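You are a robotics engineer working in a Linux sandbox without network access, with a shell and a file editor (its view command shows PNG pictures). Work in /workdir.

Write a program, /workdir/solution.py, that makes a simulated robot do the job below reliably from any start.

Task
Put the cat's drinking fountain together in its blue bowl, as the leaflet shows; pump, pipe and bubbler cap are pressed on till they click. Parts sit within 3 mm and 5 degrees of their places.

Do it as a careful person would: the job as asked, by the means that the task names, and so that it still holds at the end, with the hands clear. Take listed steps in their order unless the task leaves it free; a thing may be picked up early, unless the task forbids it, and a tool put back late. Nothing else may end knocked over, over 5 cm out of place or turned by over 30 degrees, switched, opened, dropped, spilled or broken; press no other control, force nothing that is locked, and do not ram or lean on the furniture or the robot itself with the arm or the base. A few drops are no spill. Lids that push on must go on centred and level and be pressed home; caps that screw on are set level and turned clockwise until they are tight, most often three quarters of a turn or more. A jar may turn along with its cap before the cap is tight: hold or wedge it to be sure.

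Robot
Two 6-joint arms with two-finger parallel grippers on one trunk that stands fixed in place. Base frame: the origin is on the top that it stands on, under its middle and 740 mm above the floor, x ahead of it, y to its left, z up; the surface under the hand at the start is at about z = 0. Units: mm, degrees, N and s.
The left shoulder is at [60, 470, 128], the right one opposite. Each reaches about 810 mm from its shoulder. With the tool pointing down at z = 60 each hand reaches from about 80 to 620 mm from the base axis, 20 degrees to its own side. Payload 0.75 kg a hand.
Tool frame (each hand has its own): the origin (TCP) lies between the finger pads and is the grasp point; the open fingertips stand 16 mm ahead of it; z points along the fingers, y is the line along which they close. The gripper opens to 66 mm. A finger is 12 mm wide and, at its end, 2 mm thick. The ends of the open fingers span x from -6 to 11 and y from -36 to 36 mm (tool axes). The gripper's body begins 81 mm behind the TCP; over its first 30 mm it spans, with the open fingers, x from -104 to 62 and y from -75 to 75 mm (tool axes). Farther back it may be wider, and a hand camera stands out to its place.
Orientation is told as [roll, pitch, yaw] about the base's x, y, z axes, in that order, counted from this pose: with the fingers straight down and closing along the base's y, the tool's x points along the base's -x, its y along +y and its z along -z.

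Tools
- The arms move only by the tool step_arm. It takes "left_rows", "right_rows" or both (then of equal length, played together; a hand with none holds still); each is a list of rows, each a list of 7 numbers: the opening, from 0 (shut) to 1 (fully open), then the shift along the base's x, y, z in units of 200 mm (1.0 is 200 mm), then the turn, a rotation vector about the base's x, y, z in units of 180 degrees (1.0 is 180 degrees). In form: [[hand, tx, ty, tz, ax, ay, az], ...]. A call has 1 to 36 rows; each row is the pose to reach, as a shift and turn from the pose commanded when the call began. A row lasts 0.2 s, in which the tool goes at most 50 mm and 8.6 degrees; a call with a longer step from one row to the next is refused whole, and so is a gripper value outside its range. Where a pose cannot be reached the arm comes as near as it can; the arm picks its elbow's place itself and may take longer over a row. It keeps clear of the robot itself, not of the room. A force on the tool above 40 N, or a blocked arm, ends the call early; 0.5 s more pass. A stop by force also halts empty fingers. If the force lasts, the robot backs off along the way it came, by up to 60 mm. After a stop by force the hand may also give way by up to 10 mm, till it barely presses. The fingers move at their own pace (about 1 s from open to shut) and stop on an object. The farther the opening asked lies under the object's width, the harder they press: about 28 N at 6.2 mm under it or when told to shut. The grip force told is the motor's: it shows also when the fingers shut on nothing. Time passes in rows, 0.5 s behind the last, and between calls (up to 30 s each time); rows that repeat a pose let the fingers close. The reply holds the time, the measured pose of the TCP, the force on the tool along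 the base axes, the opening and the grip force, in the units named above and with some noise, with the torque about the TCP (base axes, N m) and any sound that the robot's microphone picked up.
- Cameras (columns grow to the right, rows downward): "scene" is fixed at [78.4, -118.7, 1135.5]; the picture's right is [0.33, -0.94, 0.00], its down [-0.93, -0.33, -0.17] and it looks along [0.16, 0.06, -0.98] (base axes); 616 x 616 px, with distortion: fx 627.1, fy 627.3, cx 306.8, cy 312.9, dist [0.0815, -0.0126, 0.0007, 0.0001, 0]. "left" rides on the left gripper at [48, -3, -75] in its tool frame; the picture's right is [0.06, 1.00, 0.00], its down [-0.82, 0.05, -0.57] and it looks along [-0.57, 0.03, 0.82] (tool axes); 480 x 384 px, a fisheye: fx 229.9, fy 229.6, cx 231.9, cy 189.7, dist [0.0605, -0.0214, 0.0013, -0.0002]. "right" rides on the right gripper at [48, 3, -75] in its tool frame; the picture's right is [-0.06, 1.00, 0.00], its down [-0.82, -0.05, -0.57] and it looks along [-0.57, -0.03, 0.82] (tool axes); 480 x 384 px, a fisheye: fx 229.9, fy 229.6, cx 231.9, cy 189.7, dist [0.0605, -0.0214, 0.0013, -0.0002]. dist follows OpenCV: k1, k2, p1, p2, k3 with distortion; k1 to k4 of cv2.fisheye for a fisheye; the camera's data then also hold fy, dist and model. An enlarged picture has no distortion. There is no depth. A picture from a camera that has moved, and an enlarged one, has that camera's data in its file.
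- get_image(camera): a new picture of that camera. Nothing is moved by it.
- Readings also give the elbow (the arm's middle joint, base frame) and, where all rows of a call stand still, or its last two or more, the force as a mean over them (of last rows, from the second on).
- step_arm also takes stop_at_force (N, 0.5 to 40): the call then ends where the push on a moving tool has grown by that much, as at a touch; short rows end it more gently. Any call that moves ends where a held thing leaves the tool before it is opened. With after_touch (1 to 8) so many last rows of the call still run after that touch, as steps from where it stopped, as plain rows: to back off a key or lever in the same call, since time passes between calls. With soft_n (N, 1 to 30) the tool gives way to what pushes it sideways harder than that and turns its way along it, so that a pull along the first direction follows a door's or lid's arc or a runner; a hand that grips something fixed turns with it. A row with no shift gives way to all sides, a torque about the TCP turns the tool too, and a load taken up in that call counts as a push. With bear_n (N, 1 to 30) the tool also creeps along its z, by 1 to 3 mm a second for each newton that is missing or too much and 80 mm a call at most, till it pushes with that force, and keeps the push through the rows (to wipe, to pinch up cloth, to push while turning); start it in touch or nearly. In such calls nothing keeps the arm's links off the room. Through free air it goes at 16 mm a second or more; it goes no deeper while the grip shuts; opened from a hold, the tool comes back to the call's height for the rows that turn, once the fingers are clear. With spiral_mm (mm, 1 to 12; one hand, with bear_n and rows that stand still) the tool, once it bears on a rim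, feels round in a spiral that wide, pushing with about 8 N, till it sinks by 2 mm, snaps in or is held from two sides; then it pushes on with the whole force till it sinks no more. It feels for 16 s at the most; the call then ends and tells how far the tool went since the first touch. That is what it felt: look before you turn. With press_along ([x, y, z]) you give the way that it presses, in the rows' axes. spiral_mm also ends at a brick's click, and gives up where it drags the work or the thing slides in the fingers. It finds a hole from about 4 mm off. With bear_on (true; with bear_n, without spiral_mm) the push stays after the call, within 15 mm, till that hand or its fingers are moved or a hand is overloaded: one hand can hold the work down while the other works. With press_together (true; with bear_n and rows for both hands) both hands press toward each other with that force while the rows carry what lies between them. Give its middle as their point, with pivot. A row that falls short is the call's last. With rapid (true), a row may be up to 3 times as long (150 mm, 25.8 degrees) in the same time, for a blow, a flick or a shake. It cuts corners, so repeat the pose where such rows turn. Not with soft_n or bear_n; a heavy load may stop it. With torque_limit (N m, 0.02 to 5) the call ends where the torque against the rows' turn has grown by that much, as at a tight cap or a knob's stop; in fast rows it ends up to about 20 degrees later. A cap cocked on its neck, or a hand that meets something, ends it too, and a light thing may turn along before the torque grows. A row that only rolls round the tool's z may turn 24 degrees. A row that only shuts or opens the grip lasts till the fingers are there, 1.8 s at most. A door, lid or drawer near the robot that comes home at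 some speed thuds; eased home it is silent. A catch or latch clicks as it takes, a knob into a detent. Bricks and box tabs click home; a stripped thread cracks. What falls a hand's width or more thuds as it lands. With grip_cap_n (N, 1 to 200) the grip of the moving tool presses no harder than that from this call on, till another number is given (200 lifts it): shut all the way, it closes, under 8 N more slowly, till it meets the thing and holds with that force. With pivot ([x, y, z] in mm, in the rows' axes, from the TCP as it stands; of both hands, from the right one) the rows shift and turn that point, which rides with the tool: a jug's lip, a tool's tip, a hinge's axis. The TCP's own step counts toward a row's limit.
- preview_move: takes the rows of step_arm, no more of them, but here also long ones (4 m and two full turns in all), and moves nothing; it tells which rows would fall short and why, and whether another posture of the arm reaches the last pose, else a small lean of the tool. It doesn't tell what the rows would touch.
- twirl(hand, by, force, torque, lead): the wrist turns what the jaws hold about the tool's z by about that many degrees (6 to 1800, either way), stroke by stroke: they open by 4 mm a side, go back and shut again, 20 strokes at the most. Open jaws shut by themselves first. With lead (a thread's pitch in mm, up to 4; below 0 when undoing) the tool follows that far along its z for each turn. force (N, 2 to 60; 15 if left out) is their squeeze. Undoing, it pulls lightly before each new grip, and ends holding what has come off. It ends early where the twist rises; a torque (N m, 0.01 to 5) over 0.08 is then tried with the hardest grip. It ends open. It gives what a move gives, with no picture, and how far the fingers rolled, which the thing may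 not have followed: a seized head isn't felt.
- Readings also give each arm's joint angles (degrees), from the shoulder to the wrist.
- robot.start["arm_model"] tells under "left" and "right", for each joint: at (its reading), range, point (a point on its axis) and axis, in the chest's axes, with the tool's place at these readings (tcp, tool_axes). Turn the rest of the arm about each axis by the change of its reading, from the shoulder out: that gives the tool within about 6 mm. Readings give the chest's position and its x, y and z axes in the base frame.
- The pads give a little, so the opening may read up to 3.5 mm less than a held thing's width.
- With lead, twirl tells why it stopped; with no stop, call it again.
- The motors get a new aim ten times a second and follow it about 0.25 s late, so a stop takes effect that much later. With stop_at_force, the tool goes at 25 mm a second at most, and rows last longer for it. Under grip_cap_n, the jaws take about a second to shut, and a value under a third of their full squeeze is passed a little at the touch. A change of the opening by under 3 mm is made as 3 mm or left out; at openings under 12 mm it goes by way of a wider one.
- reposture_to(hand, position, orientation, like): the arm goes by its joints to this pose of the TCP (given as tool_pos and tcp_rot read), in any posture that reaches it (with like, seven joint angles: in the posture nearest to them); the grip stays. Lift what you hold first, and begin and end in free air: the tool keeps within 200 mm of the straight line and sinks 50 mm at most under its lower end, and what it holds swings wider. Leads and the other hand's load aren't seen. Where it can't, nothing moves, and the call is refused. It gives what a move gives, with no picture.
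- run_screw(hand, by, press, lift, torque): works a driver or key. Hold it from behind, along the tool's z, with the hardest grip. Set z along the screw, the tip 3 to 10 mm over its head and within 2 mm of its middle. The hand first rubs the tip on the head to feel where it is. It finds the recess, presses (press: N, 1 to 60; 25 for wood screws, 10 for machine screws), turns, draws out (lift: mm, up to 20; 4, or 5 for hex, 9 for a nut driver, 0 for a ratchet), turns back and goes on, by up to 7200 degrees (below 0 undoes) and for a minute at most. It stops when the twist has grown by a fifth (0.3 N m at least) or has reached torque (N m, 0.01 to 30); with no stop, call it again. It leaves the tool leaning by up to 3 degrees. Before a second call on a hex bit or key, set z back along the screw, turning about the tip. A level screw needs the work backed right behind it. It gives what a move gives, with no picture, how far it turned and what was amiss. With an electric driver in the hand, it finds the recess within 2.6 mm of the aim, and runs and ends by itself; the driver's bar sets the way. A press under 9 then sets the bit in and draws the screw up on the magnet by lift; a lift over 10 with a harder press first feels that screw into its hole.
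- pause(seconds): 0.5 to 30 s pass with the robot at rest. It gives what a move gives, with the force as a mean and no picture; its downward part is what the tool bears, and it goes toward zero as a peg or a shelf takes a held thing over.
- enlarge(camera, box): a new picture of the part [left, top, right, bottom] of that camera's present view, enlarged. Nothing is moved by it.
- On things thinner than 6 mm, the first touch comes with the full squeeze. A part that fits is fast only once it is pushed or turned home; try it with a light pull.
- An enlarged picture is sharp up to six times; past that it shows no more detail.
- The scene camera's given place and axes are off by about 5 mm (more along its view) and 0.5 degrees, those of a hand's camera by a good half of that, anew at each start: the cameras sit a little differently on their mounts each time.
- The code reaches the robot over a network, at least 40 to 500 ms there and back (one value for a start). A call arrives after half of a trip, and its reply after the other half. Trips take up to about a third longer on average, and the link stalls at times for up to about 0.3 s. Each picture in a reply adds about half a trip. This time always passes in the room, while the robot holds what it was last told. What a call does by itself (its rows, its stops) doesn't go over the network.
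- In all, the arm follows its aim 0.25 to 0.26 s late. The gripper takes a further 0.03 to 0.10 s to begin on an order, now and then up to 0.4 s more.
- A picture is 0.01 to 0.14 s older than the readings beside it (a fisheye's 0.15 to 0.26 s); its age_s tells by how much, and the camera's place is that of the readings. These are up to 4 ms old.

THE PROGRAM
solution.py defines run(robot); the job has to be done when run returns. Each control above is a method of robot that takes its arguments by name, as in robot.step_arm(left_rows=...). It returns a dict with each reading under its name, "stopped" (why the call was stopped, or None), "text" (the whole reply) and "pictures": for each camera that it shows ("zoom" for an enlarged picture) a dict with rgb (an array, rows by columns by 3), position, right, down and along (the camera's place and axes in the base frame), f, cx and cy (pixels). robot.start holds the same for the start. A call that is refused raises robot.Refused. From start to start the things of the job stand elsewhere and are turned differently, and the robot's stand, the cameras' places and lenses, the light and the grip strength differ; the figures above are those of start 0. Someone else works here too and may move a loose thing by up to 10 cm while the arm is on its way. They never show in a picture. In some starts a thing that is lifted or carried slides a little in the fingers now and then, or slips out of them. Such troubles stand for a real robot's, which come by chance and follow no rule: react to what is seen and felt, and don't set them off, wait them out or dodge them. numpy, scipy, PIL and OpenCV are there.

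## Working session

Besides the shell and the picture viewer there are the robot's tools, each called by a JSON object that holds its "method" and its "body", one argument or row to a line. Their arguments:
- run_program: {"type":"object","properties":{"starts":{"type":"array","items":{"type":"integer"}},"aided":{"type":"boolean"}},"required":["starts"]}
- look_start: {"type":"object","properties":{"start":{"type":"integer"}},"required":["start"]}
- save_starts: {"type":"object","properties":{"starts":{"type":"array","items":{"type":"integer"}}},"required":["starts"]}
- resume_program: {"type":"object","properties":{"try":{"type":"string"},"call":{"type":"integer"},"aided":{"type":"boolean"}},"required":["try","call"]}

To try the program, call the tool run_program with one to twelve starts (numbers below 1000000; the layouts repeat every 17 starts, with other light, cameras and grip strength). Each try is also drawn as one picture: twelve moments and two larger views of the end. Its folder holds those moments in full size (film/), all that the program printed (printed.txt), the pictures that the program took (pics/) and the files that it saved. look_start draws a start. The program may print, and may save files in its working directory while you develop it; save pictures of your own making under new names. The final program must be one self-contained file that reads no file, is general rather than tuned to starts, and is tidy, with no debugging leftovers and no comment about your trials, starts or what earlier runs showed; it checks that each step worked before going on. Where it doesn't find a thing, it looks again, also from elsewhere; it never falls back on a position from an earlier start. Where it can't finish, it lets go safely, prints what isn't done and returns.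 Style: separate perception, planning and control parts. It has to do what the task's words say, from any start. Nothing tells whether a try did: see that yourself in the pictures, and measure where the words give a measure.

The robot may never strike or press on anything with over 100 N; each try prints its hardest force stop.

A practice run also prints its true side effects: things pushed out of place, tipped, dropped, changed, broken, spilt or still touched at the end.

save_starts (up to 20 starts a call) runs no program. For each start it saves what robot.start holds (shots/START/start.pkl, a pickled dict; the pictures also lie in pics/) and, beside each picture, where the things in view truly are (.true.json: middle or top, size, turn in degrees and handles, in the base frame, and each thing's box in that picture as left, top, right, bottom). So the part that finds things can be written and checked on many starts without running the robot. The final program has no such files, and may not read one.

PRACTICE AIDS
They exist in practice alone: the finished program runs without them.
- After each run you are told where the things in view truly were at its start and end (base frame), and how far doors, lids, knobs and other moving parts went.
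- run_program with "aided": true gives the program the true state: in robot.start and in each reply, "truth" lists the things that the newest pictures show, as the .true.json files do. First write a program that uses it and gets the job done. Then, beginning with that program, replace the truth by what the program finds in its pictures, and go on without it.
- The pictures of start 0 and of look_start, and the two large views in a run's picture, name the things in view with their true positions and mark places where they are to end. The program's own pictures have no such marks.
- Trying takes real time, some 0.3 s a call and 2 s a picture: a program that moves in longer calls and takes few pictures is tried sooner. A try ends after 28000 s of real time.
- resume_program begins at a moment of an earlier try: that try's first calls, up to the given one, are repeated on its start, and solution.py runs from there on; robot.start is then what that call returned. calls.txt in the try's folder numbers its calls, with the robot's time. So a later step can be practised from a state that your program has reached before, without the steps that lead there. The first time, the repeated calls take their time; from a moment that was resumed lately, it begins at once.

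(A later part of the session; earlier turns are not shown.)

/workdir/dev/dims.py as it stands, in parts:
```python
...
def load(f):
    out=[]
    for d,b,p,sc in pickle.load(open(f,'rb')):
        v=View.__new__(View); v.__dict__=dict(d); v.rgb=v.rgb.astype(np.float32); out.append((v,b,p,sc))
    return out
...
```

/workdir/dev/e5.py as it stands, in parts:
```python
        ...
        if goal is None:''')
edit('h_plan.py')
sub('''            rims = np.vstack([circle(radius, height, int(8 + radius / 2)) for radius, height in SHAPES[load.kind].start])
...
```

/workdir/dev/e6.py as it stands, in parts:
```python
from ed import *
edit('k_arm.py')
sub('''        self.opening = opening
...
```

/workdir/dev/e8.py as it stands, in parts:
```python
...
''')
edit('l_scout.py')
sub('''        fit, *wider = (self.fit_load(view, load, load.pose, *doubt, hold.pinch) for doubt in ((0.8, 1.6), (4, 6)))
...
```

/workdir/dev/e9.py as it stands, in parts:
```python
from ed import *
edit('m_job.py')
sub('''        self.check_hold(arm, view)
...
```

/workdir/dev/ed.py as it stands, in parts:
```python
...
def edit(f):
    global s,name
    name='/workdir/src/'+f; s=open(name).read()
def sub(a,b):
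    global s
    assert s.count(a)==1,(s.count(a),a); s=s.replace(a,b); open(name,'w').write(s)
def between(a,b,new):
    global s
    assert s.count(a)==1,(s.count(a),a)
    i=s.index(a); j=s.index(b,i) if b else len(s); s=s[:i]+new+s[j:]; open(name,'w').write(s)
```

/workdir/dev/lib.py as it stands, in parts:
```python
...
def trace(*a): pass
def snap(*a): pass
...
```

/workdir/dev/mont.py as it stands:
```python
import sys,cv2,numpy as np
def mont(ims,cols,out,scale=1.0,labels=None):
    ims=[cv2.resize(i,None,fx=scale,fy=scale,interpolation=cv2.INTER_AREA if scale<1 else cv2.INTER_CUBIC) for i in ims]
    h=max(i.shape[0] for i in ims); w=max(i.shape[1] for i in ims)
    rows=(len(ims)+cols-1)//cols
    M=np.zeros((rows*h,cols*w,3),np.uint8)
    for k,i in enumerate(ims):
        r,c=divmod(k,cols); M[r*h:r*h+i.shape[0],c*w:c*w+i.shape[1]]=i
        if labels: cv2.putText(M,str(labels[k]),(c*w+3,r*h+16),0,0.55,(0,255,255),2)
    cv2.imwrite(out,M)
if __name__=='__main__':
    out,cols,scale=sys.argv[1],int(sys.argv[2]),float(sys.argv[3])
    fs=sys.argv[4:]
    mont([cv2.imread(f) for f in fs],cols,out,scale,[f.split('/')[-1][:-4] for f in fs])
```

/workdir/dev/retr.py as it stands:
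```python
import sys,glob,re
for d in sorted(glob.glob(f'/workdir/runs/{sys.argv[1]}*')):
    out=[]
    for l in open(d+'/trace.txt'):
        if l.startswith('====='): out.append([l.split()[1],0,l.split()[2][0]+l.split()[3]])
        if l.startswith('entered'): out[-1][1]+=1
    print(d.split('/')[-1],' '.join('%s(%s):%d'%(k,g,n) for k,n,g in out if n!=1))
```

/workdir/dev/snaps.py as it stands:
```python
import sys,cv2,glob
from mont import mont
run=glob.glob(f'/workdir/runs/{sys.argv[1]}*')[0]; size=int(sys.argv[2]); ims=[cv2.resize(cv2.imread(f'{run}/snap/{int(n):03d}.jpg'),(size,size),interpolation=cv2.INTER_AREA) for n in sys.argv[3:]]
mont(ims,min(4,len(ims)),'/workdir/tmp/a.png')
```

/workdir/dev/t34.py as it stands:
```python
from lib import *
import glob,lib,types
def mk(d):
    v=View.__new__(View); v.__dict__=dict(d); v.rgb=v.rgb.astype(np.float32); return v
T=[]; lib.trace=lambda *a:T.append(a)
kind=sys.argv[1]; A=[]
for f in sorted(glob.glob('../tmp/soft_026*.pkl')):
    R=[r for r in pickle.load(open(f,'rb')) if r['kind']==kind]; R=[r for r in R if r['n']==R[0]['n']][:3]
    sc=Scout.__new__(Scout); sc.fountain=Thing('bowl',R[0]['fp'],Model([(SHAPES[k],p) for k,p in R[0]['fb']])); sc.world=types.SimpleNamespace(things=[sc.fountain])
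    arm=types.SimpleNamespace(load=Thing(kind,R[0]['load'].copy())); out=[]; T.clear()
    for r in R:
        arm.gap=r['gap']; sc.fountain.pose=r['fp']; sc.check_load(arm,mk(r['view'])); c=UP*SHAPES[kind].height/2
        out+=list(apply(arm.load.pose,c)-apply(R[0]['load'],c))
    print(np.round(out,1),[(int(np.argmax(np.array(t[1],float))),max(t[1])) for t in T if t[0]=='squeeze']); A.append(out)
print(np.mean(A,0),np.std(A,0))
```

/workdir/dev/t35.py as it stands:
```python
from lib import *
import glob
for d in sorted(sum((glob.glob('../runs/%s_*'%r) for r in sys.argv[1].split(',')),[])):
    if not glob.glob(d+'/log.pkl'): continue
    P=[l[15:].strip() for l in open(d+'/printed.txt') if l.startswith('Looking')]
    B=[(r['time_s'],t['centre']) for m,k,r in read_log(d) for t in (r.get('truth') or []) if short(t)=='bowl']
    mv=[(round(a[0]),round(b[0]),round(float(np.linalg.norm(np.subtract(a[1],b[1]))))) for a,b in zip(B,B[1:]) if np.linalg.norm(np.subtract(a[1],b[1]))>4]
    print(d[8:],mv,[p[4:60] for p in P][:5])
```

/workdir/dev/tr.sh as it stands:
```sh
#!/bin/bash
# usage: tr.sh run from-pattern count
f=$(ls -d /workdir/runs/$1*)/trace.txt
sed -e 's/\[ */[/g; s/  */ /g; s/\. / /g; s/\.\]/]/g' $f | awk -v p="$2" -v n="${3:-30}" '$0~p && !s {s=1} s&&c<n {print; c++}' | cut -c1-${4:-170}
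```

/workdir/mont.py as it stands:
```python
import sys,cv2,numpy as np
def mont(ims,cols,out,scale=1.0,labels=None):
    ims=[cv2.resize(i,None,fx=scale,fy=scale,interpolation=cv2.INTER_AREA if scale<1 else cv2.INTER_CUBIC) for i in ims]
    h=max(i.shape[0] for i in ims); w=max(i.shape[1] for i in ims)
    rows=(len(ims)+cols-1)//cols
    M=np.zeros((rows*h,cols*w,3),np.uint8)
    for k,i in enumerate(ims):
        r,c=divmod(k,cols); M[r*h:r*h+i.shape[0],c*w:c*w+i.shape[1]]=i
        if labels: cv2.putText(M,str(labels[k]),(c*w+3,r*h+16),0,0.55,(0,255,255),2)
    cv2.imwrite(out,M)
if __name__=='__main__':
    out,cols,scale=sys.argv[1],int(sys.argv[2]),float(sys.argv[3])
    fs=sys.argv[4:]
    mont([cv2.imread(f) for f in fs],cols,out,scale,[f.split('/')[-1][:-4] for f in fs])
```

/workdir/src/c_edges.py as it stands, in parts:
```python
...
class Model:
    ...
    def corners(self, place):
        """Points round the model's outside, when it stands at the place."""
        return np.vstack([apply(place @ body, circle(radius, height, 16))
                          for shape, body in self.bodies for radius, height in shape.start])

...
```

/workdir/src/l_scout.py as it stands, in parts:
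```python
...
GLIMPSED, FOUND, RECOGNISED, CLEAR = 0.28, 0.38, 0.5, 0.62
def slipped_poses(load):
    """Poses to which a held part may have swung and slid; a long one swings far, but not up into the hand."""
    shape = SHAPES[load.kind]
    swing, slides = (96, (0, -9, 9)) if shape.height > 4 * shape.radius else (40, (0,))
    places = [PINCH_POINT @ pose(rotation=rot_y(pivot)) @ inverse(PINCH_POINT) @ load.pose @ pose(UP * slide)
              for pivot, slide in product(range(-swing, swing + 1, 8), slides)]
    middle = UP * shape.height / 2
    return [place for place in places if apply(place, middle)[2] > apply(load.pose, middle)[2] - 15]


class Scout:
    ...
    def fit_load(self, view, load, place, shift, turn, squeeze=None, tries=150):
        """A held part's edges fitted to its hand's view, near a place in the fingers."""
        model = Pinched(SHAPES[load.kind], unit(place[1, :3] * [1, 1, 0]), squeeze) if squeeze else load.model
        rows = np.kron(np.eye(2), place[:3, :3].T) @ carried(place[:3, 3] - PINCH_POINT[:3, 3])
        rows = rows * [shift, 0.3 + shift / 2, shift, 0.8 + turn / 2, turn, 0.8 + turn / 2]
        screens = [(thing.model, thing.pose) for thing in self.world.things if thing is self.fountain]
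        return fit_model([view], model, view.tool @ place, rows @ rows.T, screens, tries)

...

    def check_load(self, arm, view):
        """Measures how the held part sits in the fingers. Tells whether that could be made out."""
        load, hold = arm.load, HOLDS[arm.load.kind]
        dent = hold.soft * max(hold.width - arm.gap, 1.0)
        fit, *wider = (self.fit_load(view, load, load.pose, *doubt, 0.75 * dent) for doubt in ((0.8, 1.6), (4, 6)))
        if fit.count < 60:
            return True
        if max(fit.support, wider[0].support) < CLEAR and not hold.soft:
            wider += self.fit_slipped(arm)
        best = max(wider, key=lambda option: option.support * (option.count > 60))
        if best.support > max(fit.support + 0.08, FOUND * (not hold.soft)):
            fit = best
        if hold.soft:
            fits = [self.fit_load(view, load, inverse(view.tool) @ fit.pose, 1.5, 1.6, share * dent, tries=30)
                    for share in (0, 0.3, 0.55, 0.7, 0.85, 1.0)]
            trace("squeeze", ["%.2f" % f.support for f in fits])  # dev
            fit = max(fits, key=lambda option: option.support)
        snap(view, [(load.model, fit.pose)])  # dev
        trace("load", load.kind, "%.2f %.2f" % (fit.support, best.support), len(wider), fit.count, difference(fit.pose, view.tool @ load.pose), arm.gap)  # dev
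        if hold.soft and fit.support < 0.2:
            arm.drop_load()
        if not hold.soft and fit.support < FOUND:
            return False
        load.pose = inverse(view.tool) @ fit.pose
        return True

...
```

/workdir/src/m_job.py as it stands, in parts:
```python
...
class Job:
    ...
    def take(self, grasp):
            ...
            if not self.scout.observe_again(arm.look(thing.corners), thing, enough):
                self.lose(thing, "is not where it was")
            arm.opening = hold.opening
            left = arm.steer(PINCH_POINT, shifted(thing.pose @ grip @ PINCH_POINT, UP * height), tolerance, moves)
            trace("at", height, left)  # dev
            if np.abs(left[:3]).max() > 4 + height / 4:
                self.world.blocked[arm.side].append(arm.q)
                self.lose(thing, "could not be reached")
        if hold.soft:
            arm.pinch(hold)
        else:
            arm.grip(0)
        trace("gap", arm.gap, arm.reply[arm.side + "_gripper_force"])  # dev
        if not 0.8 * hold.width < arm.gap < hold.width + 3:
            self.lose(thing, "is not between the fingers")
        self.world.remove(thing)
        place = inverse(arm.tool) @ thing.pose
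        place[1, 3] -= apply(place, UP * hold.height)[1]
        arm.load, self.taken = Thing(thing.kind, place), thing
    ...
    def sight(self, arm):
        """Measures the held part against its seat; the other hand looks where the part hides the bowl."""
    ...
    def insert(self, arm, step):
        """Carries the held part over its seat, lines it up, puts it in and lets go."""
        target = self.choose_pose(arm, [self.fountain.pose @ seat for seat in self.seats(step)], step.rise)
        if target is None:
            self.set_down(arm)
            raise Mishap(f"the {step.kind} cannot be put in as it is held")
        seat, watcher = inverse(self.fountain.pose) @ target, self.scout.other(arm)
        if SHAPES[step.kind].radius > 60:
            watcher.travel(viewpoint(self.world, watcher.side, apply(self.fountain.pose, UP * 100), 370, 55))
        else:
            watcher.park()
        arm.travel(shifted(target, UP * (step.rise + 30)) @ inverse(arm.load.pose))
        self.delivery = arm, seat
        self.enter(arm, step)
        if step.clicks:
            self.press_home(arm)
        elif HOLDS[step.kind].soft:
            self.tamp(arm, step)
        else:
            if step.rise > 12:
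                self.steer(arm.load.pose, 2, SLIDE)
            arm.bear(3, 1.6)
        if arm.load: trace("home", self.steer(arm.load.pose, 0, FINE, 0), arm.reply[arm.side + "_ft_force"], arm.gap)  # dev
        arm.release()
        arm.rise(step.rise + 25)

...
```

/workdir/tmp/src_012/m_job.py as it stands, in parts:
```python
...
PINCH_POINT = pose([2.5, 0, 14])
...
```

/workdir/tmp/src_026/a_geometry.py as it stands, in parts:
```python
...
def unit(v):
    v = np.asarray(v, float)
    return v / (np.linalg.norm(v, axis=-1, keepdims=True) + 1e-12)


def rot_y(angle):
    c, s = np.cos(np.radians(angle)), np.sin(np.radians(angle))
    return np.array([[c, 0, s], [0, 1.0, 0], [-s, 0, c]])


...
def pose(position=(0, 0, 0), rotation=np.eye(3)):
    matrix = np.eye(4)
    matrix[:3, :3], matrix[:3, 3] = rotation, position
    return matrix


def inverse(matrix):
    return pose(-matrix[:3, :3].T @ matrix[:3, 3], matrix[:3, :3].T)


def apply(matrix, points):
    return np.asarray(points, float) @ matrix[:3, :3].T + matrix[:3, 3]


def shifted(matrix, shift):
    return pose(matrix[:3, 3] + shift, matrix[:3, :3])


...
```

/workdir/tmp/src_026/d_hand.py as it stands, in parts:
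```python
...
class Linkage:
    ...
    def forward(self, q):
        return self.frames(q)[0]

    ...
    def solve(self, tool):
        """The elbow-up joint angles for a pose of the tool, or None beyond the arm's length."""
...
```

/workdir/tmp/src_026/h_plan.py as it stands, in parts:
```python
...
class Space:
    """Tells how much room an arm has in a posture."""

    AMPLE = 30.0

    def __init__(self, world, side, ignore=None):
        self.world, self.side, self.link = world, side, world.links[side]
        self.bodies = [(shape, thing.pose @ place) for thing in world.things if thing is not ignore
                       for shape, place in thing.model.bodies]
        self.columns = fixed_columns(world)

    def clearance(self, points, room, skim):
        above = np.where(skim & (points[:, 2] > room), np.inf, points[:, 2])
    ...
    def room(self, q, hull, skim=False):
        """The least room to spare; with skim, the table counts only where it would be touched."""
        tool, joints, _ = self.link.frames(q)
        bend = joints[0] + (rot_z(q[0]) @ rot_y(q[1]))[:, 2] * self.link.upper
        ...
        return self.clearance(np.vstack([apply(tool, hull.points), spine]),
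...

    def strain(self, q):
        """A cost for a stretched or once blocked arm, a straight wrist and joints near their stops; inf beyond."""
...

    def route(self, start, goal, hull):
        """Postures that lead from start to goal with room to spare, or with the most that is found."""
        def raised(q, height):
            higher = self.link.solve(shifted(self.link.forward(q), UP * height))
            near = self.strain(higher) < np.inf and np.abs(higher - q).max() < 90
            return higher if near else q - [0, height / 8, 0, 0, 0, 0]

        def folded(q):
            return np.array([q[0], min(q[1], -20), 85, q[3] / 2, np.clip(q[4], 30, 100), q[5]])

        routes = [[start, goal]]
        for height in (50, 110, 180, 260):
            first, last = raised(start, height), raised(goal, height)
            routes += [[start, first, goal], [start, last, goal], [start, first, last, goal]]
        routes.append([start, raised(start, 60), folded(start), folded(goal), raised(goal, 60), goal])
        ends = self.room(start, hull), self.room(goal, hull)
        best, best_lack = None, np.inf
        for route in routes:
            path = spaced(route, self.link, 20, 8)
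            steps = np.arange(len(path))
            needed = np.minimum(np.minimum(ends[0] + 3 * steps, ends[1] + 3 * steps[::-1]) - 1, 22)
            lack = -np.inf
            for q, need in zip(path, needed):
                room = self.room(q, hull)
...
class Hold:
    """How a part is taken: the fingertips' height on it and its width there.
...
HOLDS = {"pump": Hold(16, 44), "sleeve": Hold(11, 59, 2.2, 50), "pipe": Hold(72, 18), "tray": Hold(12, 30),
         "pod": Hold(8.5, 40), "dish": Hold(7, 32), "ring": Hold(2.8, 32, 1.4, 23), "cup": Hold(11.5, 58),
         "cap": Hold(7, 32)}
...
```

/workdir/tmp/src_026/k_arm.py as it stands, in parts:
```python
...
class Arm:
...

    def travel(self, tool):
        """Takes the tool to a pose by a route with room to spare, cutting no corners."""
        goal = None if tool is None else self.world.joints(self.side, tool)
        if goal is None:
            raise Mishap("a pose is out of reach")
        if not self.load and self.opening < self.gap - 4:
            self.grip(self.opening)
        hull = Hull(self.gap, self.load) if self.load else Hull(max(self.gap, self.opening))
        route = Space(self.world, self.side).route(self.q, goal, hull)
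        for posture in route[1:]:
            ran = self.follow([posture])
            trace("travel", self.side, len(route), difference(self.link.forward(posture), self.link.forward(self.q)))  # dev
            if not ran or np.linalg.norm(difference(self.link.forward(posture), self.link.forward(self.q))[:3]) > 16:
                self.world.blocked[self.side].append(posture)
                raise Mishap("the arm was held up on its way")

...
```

View /workdir/tmp/a.png

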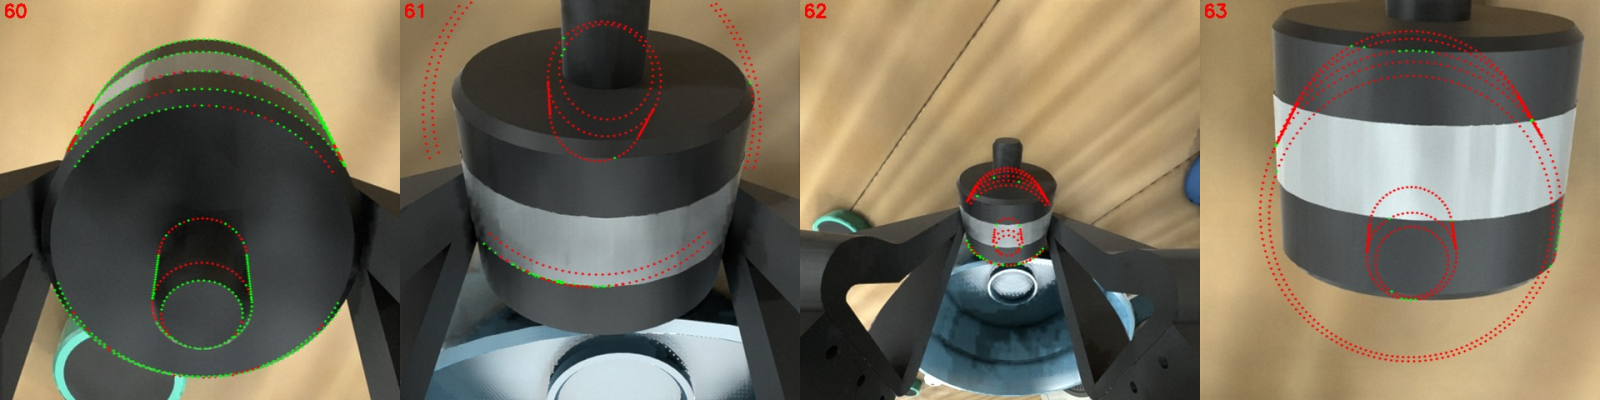

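```bash
cd /workdir/dev; sed -i "s/r\['time_s'\],t/r.get('time_s',0),t/" t35.py; OMP_NUM_THREADS=1 python t35.py 016,018,021,022,026,027
```

```text
016_start35 [] ['pump is not where it was.']
016_start44 [] []
016_start46 [(0, 131, 6), (133, 135, 6)] ['arm was held up on its way.']
016_start50 [] []
018_start55 [] []
018_start56 [] []
018_start57 [] []
018_start58 [] []
018_start59 [] ['pod is not where it was.']
018_start60 [] ['sleeve left the fingers.', 'sleeve left the fingers.']
018_start61 [] []
018_start62 [] []
018_start64 [] ['tray cannot be put in as it is held.']
018_start65 [] ['e is no room to set the ring down.']
018_start66 [] []
018_start67 [] []
021_start1000 [] ['tray is not where it was.']
021_start1101 [] ['part could not be made out in the fingers.', 'pipe left the fingers.']
021_start1202 [] ['ring is not where it was.']
021_start1303 [] []
021_start1404 [] ['pump left the fingers.', 'pipe is not where it was.', 'cup left the fingers.']
021_start1505 [] ['dish left the fingers.']
021_start1606 [] ['pipe is not where it was.']
021_start1707 [] ['tray is not where it was.']
021_start1808 [] []
021_start1909 [] ['pipe has turned in the fingers.', 'pipe has turned in the fingers.', 'dish left the fingers.', 'ring left the fingers.']
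021_start2010 [] []
021_start2111 [] ['pipe is not where it was.']
022_start1606 [] []
026_start3000 [] []
026_start3001 [] ['cup is not where it was.']
026_start3002 [] ['sleeve is not where it was.', 'pod could not be reached.', 'dish left the fingers.']
026_start3003 [] ['pump is not where it was.']
026_start3004 [] ['pipe left the fingers.', 'ring left the fingers.']
026_start3005 [] ['ring did not find its way in.', 'ring did not find its way in.']
026_start3006 [] []
026_start3007 [] ['tray left the fingers.', 'arm was held up on its way.']
026_start3008 [] []
026_start3009 [] []
026_start3010 [] []
026_start3011 [] []
027_start3001 [] ['pod could not be reached.']
027_start3005 [] ['tray left the fingers.', 'tray is not where it was.']
027_start3006 [(52, 55, 99)] ['arm was held up on its way.', 'pump did not stay where it was put.', 'pump is not where it was.', 'pump is not where it was.', 'pump is not where it was.']
027_start3011 [] ['ring left the fingers.']
027_start3012 [] ['tray is not where it was.']
027_start3013 [] ['ring has caught and turned.', 'ring left the fingers.']
027_start3014 [] ['sleeve is not where it was.']
027_start3015 [] ['pipe is not where it was.']
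```

```bash
cd /workdir; (cd dev; OMP_NUM_THREADS=1 python t29.py 027 2>&1 | tail -16; python retr.py 027); for d in runs/027_*; do echo "== $d"; awk '/^===== ring/{p=1} /^===== cup/{p=0} p' $d/trace.txt | grep -E '^(=====|aligned|entered|tamped|MISHAP|pinch|inspect)|inspect|!!' | sed -e 's/\[ */[/g; s/  */ /g' | cut -c1-120; done | head -150
```

```text
sleeve 7 along -0.04+-0.25 across -0.02+-0.26 z -0.46+-0.25
pipe 7 along -0.31+-0.41 across 0.13+-0.64 z -0.66+-0.38
tray 7 along 0.01+-0.40 across -0.07+-0.26 z -0.11+-0.34
dish 7 along 0.14+-0.67 across -0.67+-0.56 z -0.37+-0.35
ring 8 along 0.18+-1.14 across 0.26+-0.44 z -0.36+-0.70
   lean -6.0 1 [-1.62  0.4  -0.1 ] entered z [-1.] tilt [7.]
   lean 6.0 4 [0.36 0.25 0.  ] entered z [-1. -7. -3.  2.] tilt [ 4.  1. 13.  4.]
   lean 12.0 1 [ 0.   0.  -0.9] entered z [4.] tilt [3.]
   lean 18.0 1 [-0.96  0.53  0.1 ] entered z [-2.] tilt [4.]
   lean 24.0 1 [ 2.54  0.12 -2.  ] entered z [nan] tilt [nan]
[[-1.3 -0.9  0.   0.   0.5  0.5  0.9  1.4]
 [ 0.4  0.5  0.  -0.   1.   0.6 -0.5  0.1]
 [-1.2 -1.6  4.  -6.9 -2.9  1.9 -1.1  nan]
 [ 7.1  4.   3.   1.4 13.3  3.6  3.9  nan]]
cup 7 along 0.39+-0.66 across -0.39+-0.39 z -0.39+-0.35
cap 7 along 0.74+-0.45 across 0.07+-0.55 z -0.89+-0.42
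027_start3001 pod(l0):0
027_start3005 tray(l18):0 tray(l18):0
027_start3006 pump(l0):0 pump(l-18):0 pump(l-18):0 pump(l-18):0 pump(l-18):0 pump(l-18):0 pump(l-18):0
027_start3011 sleeve(l-6):2 ring(r24):0 ring(l6):2
027_start3012 tray(l0):0
027_start3013 sleeve(l0):2 pipe(l-90):0 ring(l6):2 ring(l12):0
027_start3014 sleeve(l6):0
027_start3015 pipe(l-63):0
== runs/027_start3001
===== ring left 6 0.6 513.8
pinch 30.6 31.0 1.0
aligned [-0.2 0.3 0.3 -0.1 0.1 2.1]
entered [0.2 -0.4 -1.1 -3.4 -2. 2. ] [-0.6, 1.6, 1.1] 31.2
tamped [-0.9 0.6 -3.2 0.2 0. -0.3] 23.3 [2.1, -1.3, 0.5]
tamped [0.4 -1.3 1.6 0.5 0.1 -0.1] 23.3 [0.8, -2.8, 1.4]
 #145 inspect 0.80 0 [0.1 -0.6 94.5 -0.1 0.2 -135. ]
== runs/027_start3005
===== ring left 18 1.6 522.5
pinch 30.6 29.2 2.2
aligned [0. 0.1 -0.9 -0.7 -0.5 2.3]
entered [0.1 1.1 -1.6 -3.4 -2.1 3.2] [-2.8, 3.4, 1.2] 30.0
tamped [0.6 -0.7 0.9 -0.4 -0.5 1.4] 22.6 [1.9, -4.8, 1.7]
tamped [0.6 0.8 -1.4 0.5 -0.2 1.1] 22.6 [1.6, -1.7, 1.9]
 #167 inspect 0.80 0 [-0.6 0. 95.2 0.1 -0.1 -75. ]
== runs/027_start3006
== runs/027_start3011
===== ring right 24 3.7 485.1
pinch 30.6 31.1 0.5
pinch 30.04 30.2 0.1
pinch 29.48 28.6 3.2
aligned [0.8 0.8 2. 1.2 -1. -2.1]
MISHAP ('the ring left the fingers', array([372.78, 60.5 , 146. ]))
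 #147 inspect 0.71 0 [-1.4 -1.4 124.9 -15.8 8.6 -29.8]
===== ring left 6 0.9 548.0
 !! left stopped in row 3 (left hand): the held thing left the tool; the commanded pose is now the measured one None 30.
pinch 30.6 30.5 28.9
aligned [0.1 -0.2 0.9 -0.7 -0.5 0.2]
entered [-0.4 0.6 -6.9 -1.2 -0.8 0.3] [-2.9, 4.2, 5.7] 30.5
aligned [-0. 0.2 0.7 -1.4 -0.9 -0. ]
entered [0.5 -0.5 0.1 -1.1 -0.6 0. ] [5.1, -7.0, 1.2] 30.2
tamped [1.7 -2.1 3.2 -1.7 -1.1 -0.4] 23.2 [-3.4, 5.3, -1.4]
tamped [-1.4 2.1 -3.2 0.3 0.4 -0.2] 23.2 [4.4, -7.7, -0.4]
 #160 inspect 0.73 0 [-0.5 -0.3 94.1 0. -0. -45. ]
== runs/027_start3012
===== ring left -6 0.8 386.1
pinch 30.6 29.2 2.9
aligned [-0.1 0.4 -0.1 0.4 0.3 1.9]
entered [0.4 1.5 -1.2 6.9 -1.6 -2. ] [-1.1, 2.2, 0.5] 30.2
tamped [-0.4 -0.3 -1.5 -0.6 -0.3 -1.7] 22.7 [-0.8, 2.4, -0.7]
tamped [0.9 0.8 -3.5 -0.1 -0.6 -1.2] 22.7 [2.1, -3.0, 0.8]
 #161 inspect 0.80 0 [-0.1 0.2 95.1 0.1 0.1 -165. ]
== runs/027_start3013
===== ring left 6 0.6 476.6
pinch 30.6 30.8 1.7
aligned [0.1 0.1 -0.2 -0.6 -0.2 -0.2]
entered [0.8 -0. -2.9 -11.4 -6.9 0.2] [-0.4, 1.6, 2.6] 30.8
MISHAP ('the ring has caught and turned', None)
aligned [0.2 -0.1 0.3 -0.9 -0.7 -0.5]
entered [0.4 -0.2 -1.5 -9.1 -6.1 2.2] [-2.5, 3.8, 0.2] 30.8
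tamped [-0.1 2.3 -8.3 1.3 -0.1 2.3] 23.0 [0.8, -2.2, 8.4]
 #153 inspect 0.71 0 [-0.5 -0.7 121.7 6.4 3.4 -15. ]
===== ring left 12 1.1 558.7
pinch 30.6 31.1 0.8
pinch 30.04 29.9 0.0
pinch 29.48 29.0 0.0
MISHAP ('the ring left the fingers', array([306.66, 29.54, 196.9 ]))
 #158 inspect 0.76 0 [-0.8 0. 94. -0.2 -0.1 -15. ]
== runs/027_start3014
===== ring left 12 1.0 424.6
pinch 30.6 29.5 2.9
aligned [0. 0. 1.1 -0.7 -0.5 0.4]
entered [0.9 -1. 4. -2.5 -1.7 1.1] [-2.1, 6.0, 0.4] 31.0
tamped [-0.1 1.5 0.1 0.4 -0.3 0.7] 23.0 [2.2, -3.7, 0.9]
tamped [-1.2 0.2 -2.9 0.5 0.2 0.6] 23.0 [2.8, -3.6, 0.8]
 #149 inspect 0.79 0 [-0.2 0.3 94.4 -0.2 -0. -60. ]
== runs/027_start3015
===== ring left 6 0.6 390.4
pinch 30.6 29.0 2.4
aligned [-0.4 0.1 -1. 0. -0.8 1.8]
entered [0.5 -0.2 1.9 -2.1 -2.9 1.8] [-0.3, 1.7, 0.5] 29.7
tamped [-0.3 0.4 0. 0.3 -0.7 1.1] 22.7 [4.9, -6.7, 0.1]
tamped [1.8 -0.2 0.5 0.8 -0.8 0.8] 22.7 [1.5, -1.8, 1.4]
 #155 inspect 0.76 0 [0.1 -0.1 94.8 -0.1 -0.2 120. ]
```

```bash
cd /workdir; dev/tr.sh 027_start3011 '===== ring' 32 150; cd dev; python snaps.py 027_start3011 400 138 139 140 141 142 143 144 145 146 147 148 149
```

```text
===== ring right 24 3.7 485.1
travel left 2 [0.2 1.2 -1.4 -0 0.2 0.4]
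travel right 2 [0.6 -0.7 -1 -0.1 0.1 -0.3]
 #138 fit ring 0.62 632 [-0.3 0.8 0.1 0.2 -0 0 ] [366.9 -73.2 0.1]
at 14 [-0.5 0.4 0.5 0.1 0.2 0 ]
 #139 fit ring 0.60 714 [-0 0.1 -0 0.4 -0 -0 ] [366.9 -73.2 0 ]
at 0 [-0.4 0.5 0.5 -0.1 -0.8 -1.8]
pinch 30.6 31.1 0.5
pinch 30.04 30.2 0.1
pinch 29.48 28.6 3.2
gap 28.6 3.2
squeeze ['0.30', '0.34', '0.43', '0.53', '0.50', '0.40']
 #140 load ring 0.53 0.54 1 616 [-0.4 -0.4 0.5 -0.1 0.1 -2.4] 28.3
travel right 3 [-0.8 -0.3 0.3 -0.1 0 0 ]
travel right 3 [-4.3 1.9 0.3 0 0.1 0.6]
squeeze ['0.29', '0.32', '0.40', '0.42', '0.46', '0.40']
 #141 load ring 0.46 0.46 1 617 [-0.6 -0.6 0.9 -0.9 -0.1 1.1] 28.3
 #142 fit bowl 0.70 442 [-0.1 -0.2 0.1 0.1 -0.2 0 ] [373.2 62.9 -0 ]
squeeze ['0.30', '0.33', '0.39', '0.41', '0.46', '0.41']
 #143 load ring 0.46 0.44 1 616 [-0.3 -0.3 -0.2 -0.2 0.2 0.9] 28.3
 #144 fit bowl 0.72 414 [0.5 0.1 -0.2 0 -0 0 ] [373.5 63 -0.3]
aligned [0.8 0.8 2 1.2 -1 -2.1]
 truth [('bowl', [369.0, 63.0, 40.0], 0, [0.0, 80.0]), ('ring', [370.0, 64.0, 137.0], 1, [132.0, 142.0])]
squeeze ['0.14', '0.14', '0.13', '0.12', '0.12', '0.11']
 #145 load ring 0.14 0.11 1 532 [2.3 3 -1.2 -2.6 2.1 -0.2] 30.2
MISHAP ('the ring left the fingers', array([372.78, 60.5 , 146 ]))
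travel right 2 [2.1 -3.3 1.5 -0 0.1 -0.3]
 #146 fit bowl 0.63 773 [-0.1 0.4 0.1 -0 -0 0 ] [373.3 63.3 -0 ]
 locate 0 0 0.29 131 [-0.1 -0.1 94.2 0.1 -0 -30 ]
 locate 0 1 0.20 212 [-0 -0 140 -1.3 -0.2 -30 ]
 locate 0 2 0.71 177 [-1.4 -1.4 124.9 -15.8 8.6 -29.8]
 #147 inspect 0.71 0 [-1.4 -1.4 124.9 -15.8 8.6 -29.8]
```

View /workdir/tmp/a.png

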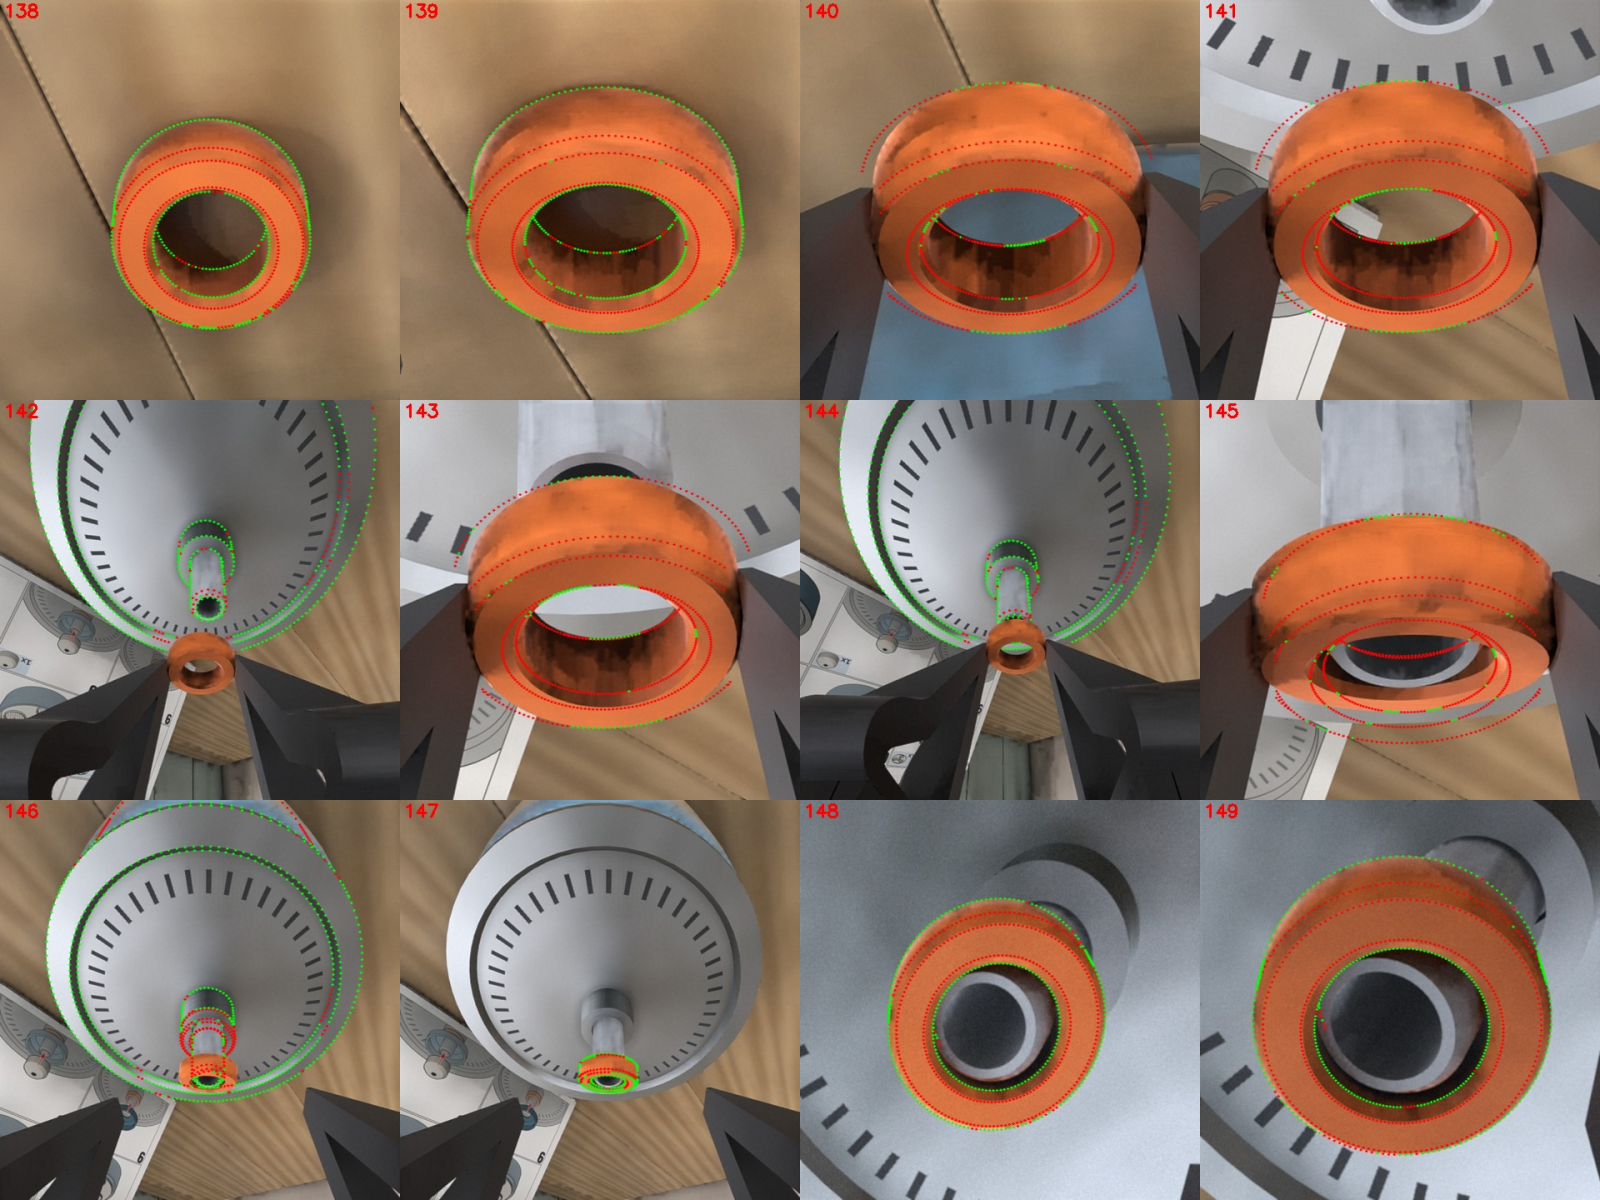

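```bash
cd /workdir; for r in 027_start3001 026_start3002; do grep -B9 -A8 'could not be reached' runs/$r/trace.txt | sed -e 's/\[ */[/g; s/  */ /g' | cut -c1-130; echo; done; grep -B12 -A6 'held up' runs/026_start3007/trace.txt | sed -e 's/\[ */[/g; s/  */ /g' | cut -c1-130; echo;  grep -B8 -A4 'held up' runs/016_start46/trace.txt | sed -e 's/\[ */[/g; s/  */ /g' | cut -c1-130
```

```text
 locate 0 1 0.79 211 [46.8 -0. 53.5 0.2 -0. -105. ]
 locate 0 2 0.79 211 [46.7 -0. 53.3 0.2 0.1 -105. ]
 #112 inspect 0.85 0 [46.7 -0. 53.4 0.2 -0. -105. ]
 truth [('bowl', [305.0, 30.0, 40.0], 0, [0.0, 80.0]), ('pod', [87.0, -70.0, 9.0], 0, [0.0, 17.0]), ('pod', [281.0, -9.0, 62.0], 0
===== pod left 0 2.2 360.2
travel left 3 [-0.5 -1.2 -0.9 0.2 0.1 -0.2]
travel left 3 [-1.4 -1.5 0.6 -0.2 -0.2 -0.5]
 #113 fit pod 0.82 552 [0.1 1.6 0.5 -0. -0. -0. ] [86.5 -68.6 0.6]
at 14 [-0.4 -3.3 8. -0.3 -0.3 0.1]
MISHAP ('the pod could not be reached', array([86.75, -68.94, 0.07]))
travel left 2 [1.7 0.7 -1.2 0.1 -0.5 0.5]
travel right 2 [-2. -0.6 -1.9 -0. 0.1 0.4]
 #114 fit dish 0.82 291 [-0.1 0.2 -0. 0.1 -0.1 0. ] [311.3 -184.1 -0. ]
 #115 fit pod 0.76 329 [-0.7 0.2 -1.2 -0. -0.2 0. ] [86.2 -69.9 -1.2]
FOUND pod True [86.1 -70.2 -0. ]
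===== pod left -6 2.5 390.6
travel right 2 [-0.9 0.4 0.6 -0.1 0.1 -0.8]
travel left 2 [0.6 -0.8 2. 0.2 0.3 -0.2]

 truth [('bowl', [255.0, -20.0, 40.0], 0, [0.0, 80.0]), ('pod', [278.0, -61.0, 62.0], 0, [53.0, 70.0]), ('pod', [280.0, 18.0, 62.0
===== pod left 6 1.9 349.2
travel right 2 [-0.8 0.1 -0.1 -0.1 0.2 -0.3]
travel left 3 [-0.9 -0.3 0.8 0.3 -0.3 -0.6]
travel left 3 [0.7 0.3 0.5 0.5 0. -0.1]
 #122 fit pod 0.84 556 [0.6 -0.4 0.8 -0.2 -0.2 -0. ] [113.6 -57.4 0.7]
at 14 [-0.1 0. -2.6 0. 0.4 -0.2]
 #123 fit pod 0.79 566 [-0.1 -1.6 3.2 -0.5 -0.2 -0.1] [113.5 -59. 3.2]
at 0 [-0.7 2.8 -4.4 -0.6 -1. -0.4]
MISHAP ('the pod could not be reached', array([114.68, -59. , 0.2 ]))
travel left 3 [-0.2 0.8 -2.6 0.3 -0.1 -0.1]
travel left 3 [-0. -0.9 2.7 0.1 -0.1 0.4]
travel right 2 [-2.3 -0.5 -1.2 -0. 0.3 0.8]
 #124 fit cap 0.65 31 [1.2 -0. -2.3 -0.2 0.1 0. ] [242.9 -239.4 -2.3]
 #125 fit pod 0.68 331 [0. -0.8 0.5 0.1 0.1 -0. ] [113. -56.8 0.5]
FOUND pod True [113. -56.7 0. ]
===== pod right 6 1.9 389.9
travel right 3 [-1.1 0.1 0.4 -0.3 -0. -0.5]

travel left 3 [1.5 -0.6 -1.8 0.1 -0.4 0.3]
travel left 3 [1.4 2.1 2.3 -0.2 0.1 0.1]
 #133 load pod 0.82 0.82 1 200 [-0.5 0.4 -1.5 0.4 -0.3 -0. ] 38.2
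 #134 fit bowl 0.63 976 [-1.7 0.1 -0.6 -0. 0.2 0.3] [346.8 23.6 -0.7]
 #135 load pod 0.83 0.83 1 170 [-0.1 0.3 -0.1 0.2 -0.1 -0. ] 38.2
 #136 fit bowl 0.62 890 [-0.2 -0.2 -0.5 -0.1 -0. -0. ] [347.2 23.4 -0.5]
aligned [0.4 -0.3 0.9 -0.6 0.3 -3.7]
 truth [('bowl', [347.0, 24.0, 40.0], 0, [0.0, 80.0]), ('pod', [392.0, 11.0, 70.0], 1, [61.0, 79.0]), ('pod', [337.0, 69.0, 62.0],
entered [-0.3 0.1 -0.5 -0.9 0.1 -4.1] [-3.0, 3.3, 3.5] 38.2
home [-0.4 0. -0.5 -1. 0.1 -4.1] [-2.7, 3.2, 6.3] 38.2
travel left 4 [-0.3 -0.8 0.1 0.4 0.4 0.1]
travel left 4 [2.2 -0.3 -22.3 0.7 0.5 0.1]
MISHAP ('the arm was held up on its way', None)
travel left 2 [-1. 3. 12.6 -1.2 -0.6 0.1]
 #137 fit bowl 0.64 1423 [0.9 -0.7 0. -0.2 -0.1 -0.2] [348.2 22.8 -0. ]
 locate 0 0 0.82 104 [46.9 0.2 53.1 0.1 -0.1 -45. ]
 locate 0 1 0.82 104 [46.6 0.2 53.5 0.2 0. -45. ]
 locate 0 2 0.81 105 [46.3 0.3 53.9 0.2 0.5 -45. ]
 #138 inspect 0.88 0 [46.9 0.2 53.1 0.1 -0.1 -45. ]

tamped [1. -0.7 -2.3 -1. 0.2 0.1] 49.9 [0.1, 1.6, 1.0]
tamped [-0.2 0.3 -0.8 -1.2 0.1 0.1] 49.9 [-0.6, 0.6, 1.5]
travel left 2 [0.9 0.3 -0.2 0.3 -0.1 -0.3]
 #72 fit bowl 0.61 921 [-0.4 -0.4 0.3 -0.1 -0.1 -0. ] [310. 28.1 0.3]
 #73 inspect ['0.85', '0.85', '0.45'] 151 [-0.7 0.1 0.5 -0.1 -0.4 -0. ]
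 truth [('bowl', [305.0, 30.0, 40.0], 0, [0.0, 80.0]), ('sleeve', [304.0, 30.0, 27.0], 0, [14.0, 40.0])]
===== pipe left -55 4.0 120.4
travel left 3 [28.8 20.9 -2.8 0.1 -1.3 3.5]
MISHAP ('the arm was held up on its way', None)
===== pipe left -55 24.0 135.9
travel left 2 [-1.3 -0.9 -1.6 0.1 0.1 -0.1]
 #74 fit pipe 0.72 350 [-1.5 0.2 1.6 0.3 0. -0.4] [435.7 -20.4 13.9]
at 14 [-3.1 -3.3 -0.5 -0.5 -0.2 0.2]
```

```bash
cd /workdir/dev; cat > e10.py <<'E'
from ed import *
edit('h_plan.py')
between('''    def route(self, start, goal, hull):''','''        ends = self.room(start, hull)''','''    def raised(self, q, height):
        """The posture with the tool higher by about this much: straight up, or else swung up from the shoulder."""
        higher = self.link.solve(shifted(self.link.forward(q), UP * height))
        near = self.strain(higher) < np.inf and np.abs(higher - q).max() < 90
        return higher if near else q - [0, height / 8, 0, 0, 0, 0]

    def route(self, start, goal, hull):
        """Postures that lead from start to goal with room to spare, or with the most that is found.

        Since things may have been moved, the first choice is to keep high above the table.
        """
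        def folded(q):
            return np.array([q[0], min(q[1], -20), 85, q[3] / 2, np.clip(q[4], 30, 100), q[5]])

        lifts = [(q, self.LOFT - self.link.forward(q)[2, 3]) for q in (start, goal)]
        routes = [[start, *(self.raised(q, lift) for q, lift in lifts if lift > 12), goal], [start, goal]]
        for height in (50, 110, 180, 260):
            first, last = self.raised(start, height), self.raised(goal, height)
            routes += [[start, first, goal], [start, last, goal], [start, first, last, goal]]
        routes.append([start, self.raised(start, 60), folded(start), folded(goal), self.raised(goal, 60), goal])
''')
sub('''    AMPLE = 30.0
''','''    AMPLE, LOFT = 30.0, 125.0
''')
sub('Hold(2.8, 32, 1.4, 23)','Hold(2.8, 32, 1.4, 25)')
edit('k_arm.py')
sub('''    def travel(self, tool):
        """Takes the tool to a pose by a route with room to spare, cutting no corners."""
''','''    def travel(self, tool, above=0):
        """Takes the tool to a pose, or about so far above it, by a route with room to spare, cutting no corners."""
''')
sub('''        route = Space(self.world, self.side).route(self.q, goal, hull)
''','''        space = Space(self.world, self.side)
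        route = space.route(self.q, space.raised(goal, above) if above else goal, hull)
''')
edit('m_job.py')
sub('''        arm.travel(shifted(target, UP * (step.rise + 30)) @ inverse(arm.load.pose))
        self.delivery = arm, seat
''','''        poised = shifted(seat, UP * (step.rise + 30))
        under_top = self.fountain.corners[:, 2].max() + 25 - poised[2, 3]
        if under_top > 5:
            arm.travel(self.fountain.pose @ poised @ inverse(arm.load.pose), above=under_top)
            self.sight(arm)
        arm.travel(self.fountain.pose @ poised @ inverse(arm.load.pose))
        self.delivery = arm, seat
''')
sub('''        """Carries the held part over its seat, lines it up, puts it in and lets go."""''',
'''        """Carries the held part over its seat, looks before it goes below the fountain's top, and puts it in."""''')
edit('l_scout.py')
between('''    swing, slides = (96''','''    middle = UP * shape''','''    slides = (0, -9, 9) if shape.height > 4 * shape.radius else (0,)
    places = [PINCH_POINT @ pose(rotation=rot_y(pivot)) @ inverse(PINCH_POINT) @ load.pose @ pose(UP * slide)
              for pivot, slide in product(range(-112, 113, 8), slides)]
''')
sub('''may have swung and slid; a long one swings far, but not up into the hand."""''','''may have swung, and a long one slid; but not up into the hand."""''')
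sub('''        if max(fit.support, wider[0].support) < CLEAR and not hold.soft:
''','''        if max(fit.support, wider[0].support) < (FOUND if hold.soft else CLEAR):
''')
between('''        if hold.soft:
            fits = [self.fit_load''','''        snap(view, [(load.model, fit.pose)])  # dev
        trace("load"''','''        if hold.soft:
            fit = self.fit_squeezed(view, load, fit, dent)
''')
sub('''    def check_load(self, arm, view):''','''    def fit_squeezed(self, view, load, rough, dent):
        """Refines a soft part's fit. Its size hardly tells its range, which stays as it was unless it has shifted."""
        fits = [self.fit_load(view, load, inverse(view.tool) @ rough.pose, 1.5, 1.6, share * dent, tries=30)
                for share in (0, 0.3, 0.55, 0.7, 0.85, 1.0)]
        trace("squeeze", ["%.2f" % f.support for f in fits])  # dev
        fit = max(fits, key=lambda option: option.support)
        before = apply(view.tool, load.pose[:3, 3])
        ray, shift = unit(before - view.pose[:3, 3]), fit.pose[:3, 3] - before
        fit.pose = shifted(fit.pose, -ray * (shift @ ray) * np.exp(-(np.cross(shift, ray) ** 2).sum() / 1.5))
        return fit

    def check_load(self, arm, view):''')
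E
python e10.py; sed -i 's/arm=types.SimpleNamespace(load=Thing(kind,R\[0\]\[.load.\].copy()))/arm=types.SimpleNamespace(load=Thing(kind,R[0]["load"].copy()))/' t34.py; export OMP_NUM_THREADS=1; python t34.py ring | tail -1; sed -n '/def check_load/,/def watch_load/p' ../src/l_scout.py; cat sol_fault.py; cat t25.py
```

```text
[-0.7  0.3 -0.2 -0.6  0.3 -0.2 -0.7  0.1 -0.1] [(2, '0.58'), (1, '0.73'), (1, '0.72')]
    def check_load(self, arm, view):
        """Measures how the held part sits in the fingers. Tells whether that could be made out."""
        load, hold = arm.load, HOLDS[arm.load.kind]
        dent = hold.soft * max(hold.width - arm.gap, 1.0)
        fit, *wider = (self.fit_load(view, load, load.pose, *doubt, 0.75 * dent) for doubt in ((0.8, 1.6), (4, 6)))
        if fit.count < 60:
            return True
        if max(fit.support, wider[0].support) < (FOUND if hold.soft else CLEAR):
            wider += self.fit_slipped(arm)
        best = max(wider, key=lambda option: option.support * (option.count > 60))
        if best.support > max(fit.support + 0.08, FOUND * (not hold.soft)):
            fit = best
        if hold.soft:
            fit = self.fit_squeezed(view, load, fit, dent)
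        snap(view, [(load.model, fit.pose)])  # dev
        trace("load", load.kind, "%.2f %.2f" % (fit.support, best.support), len(wider), fit.count, difference(fit.pose, view.tool @ load.pose), arm.gap)  # dev
        if hold.soft and fit.support < 0.2:
            arm.drop_load()
        if not hold.soft and fit.support < FOUND:
            return False
        load.pose = inverse(view.tool) @ fit.pose
        return True

    def watch_load(self, view, arm):
import sys; sys.path.insert(0,'/workdir/dev')
from aid import *
import traceback
OFF={'pump':3,'sleeve':3,'pipe':0,'tray':1.5,'pod':3,'dish':1.5,'ring':1.8,'cup':2.5,'cap':0}
class Faulty(Job):
    done=[]
    def enter(self,arm,step):
        if any(step is s for s in self.done): return Job.enter(self,arm,step)
        self.done.append(step); load=arm.load
        rng=np.random.default_rng(int(arm.reply['time_s']*10))
        if OFF[step.kind]==0: Job.enter(self,arm,step)
        else:
            self.sight(arm); self.steer(load.pose,step.rise+9,FINE*2,3); self.sight(arm)
            off=unit([*rng.normal(size=2),0])*OFF[step.kind]; T=shifted(self.fountain.pose@self.delivery[1],off)
            arm.steer(load.pose,shifted(T,UP*(step.rise+4)),FINE,5); arm.steer(load.pose,shifted(T,UP*(step.rise-(8 if step.kind=='ring' else 2))),FINE,2)
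        trace('FAULT',step.kind); arm.release(); arm.rise(step.rise+25); raise Injected
    def insert(self,arm,step):
        try: Job.insert(self,arm,step)
        except Injected: pass
class Injected(Exception): pass
def run(robot):
    try: Faulty(Log(robot)).run()
    except Exception: print(traceback.format_exc()[-900:])
# random moves of one kind of part in all layouts: how often does the planner find no way
from t9 import *
def case(i,kind,rng,least=4):
    w=world_of(i); Bs=[t for t in w.things if t.kind=='bowl']
    if w.leaflet is None: w.leaflet=pose([500,30,0])
    B=Bs[0]; pk=list(POCKET_PLACES)
    for st in STEPS:
        th=[t for t in w.things if t.kind==st.kind]
        places=[pose(p+UP*st.height) for p in (pk if st.kind=='pod' else [0])]
        if st.kind==kind: break
        if th: w.remove(th[0])
        B.model.bodies.append((SHAPES[st.kind],places[0]))
        if st.kind=='pod': pk.pop(0)
    if not th: return None
    th=th[rng.integers(len(th))]; p0=th.pose
    for _ in range(100):
        th.pose=shifted(p0,unit([*rng.normal(size=2),0])*rng.uniform(0.4,1)*100)
        c=th.corners
        inside=any(np.linalg.norm(c.mean(0)[:2]-o.pose[:2,3])<SHAPES[o.kind].radius for o in w.things if o is not th)
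        if gap(w,th)>least and not inside and c[:,0].max()<725 and c[:,0].min()>0: break
        th.pose=p0
    return w,th,[B.pose@p for p in places],st
if __name__=='__main__':
    kinds=sys.argv[1].split(','); n0,n1=int(sys.argv[2]),int(sys.argv[3])
    for kind in kinds:
        cnt=Counter(); tt=time.time()
        for n in range(n0,n1):
            c=case(n%17,kind,np.random.default_rng(n))
            if c is None: continue
            w,th,T,st=c; t1=time.time()
            g,direct=plan_fetch(w,[th],T,st.rise)
            r='NONE' if g is None else 'direct' if direct else 'detour'; cnt[r]+=1
            if g is None or time.time()-t1>12: print(kind,n,n%17,r,th.corners.mean(0)[:2].round(),'yaw %.0f gap %.0f %.0fs'%(bearing(th.pose[:3,2]),gap(w,th),time.time()-t1),flush=True)
        print(kind,dict(cnt),'%.0fs'%(time.time()-tt),flush=True)Traceback (most recent call last):
  File "/workdir/dev/t34.py", line 12, in <module>
    arm.gap=r['gap']; sc.fountain.pose=r['fp']; sc.check_load(arm,mk(r['view'])); c=UP*SHAPES[kind].height/2
                                                ~~~~~~~~~~~~~^^^^^^^^^^^^^^^^^^^
  File "/workdir/src/l_scout.py", line 104, in check_load
    wider += self.fit_slipped(arm)
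             ~~~~~~~~~~~~~~~~^^^^^
  File "/workdir/src/l_scout.py", line 78, in fit_slipped
    view = arm.look(np.vstack([load.model.corners(arm.tool @ place) for place in places]))
           ^^^^^^^^
AttributeError: 'types.SimpleNamespace' object has no attribute 'look'
```

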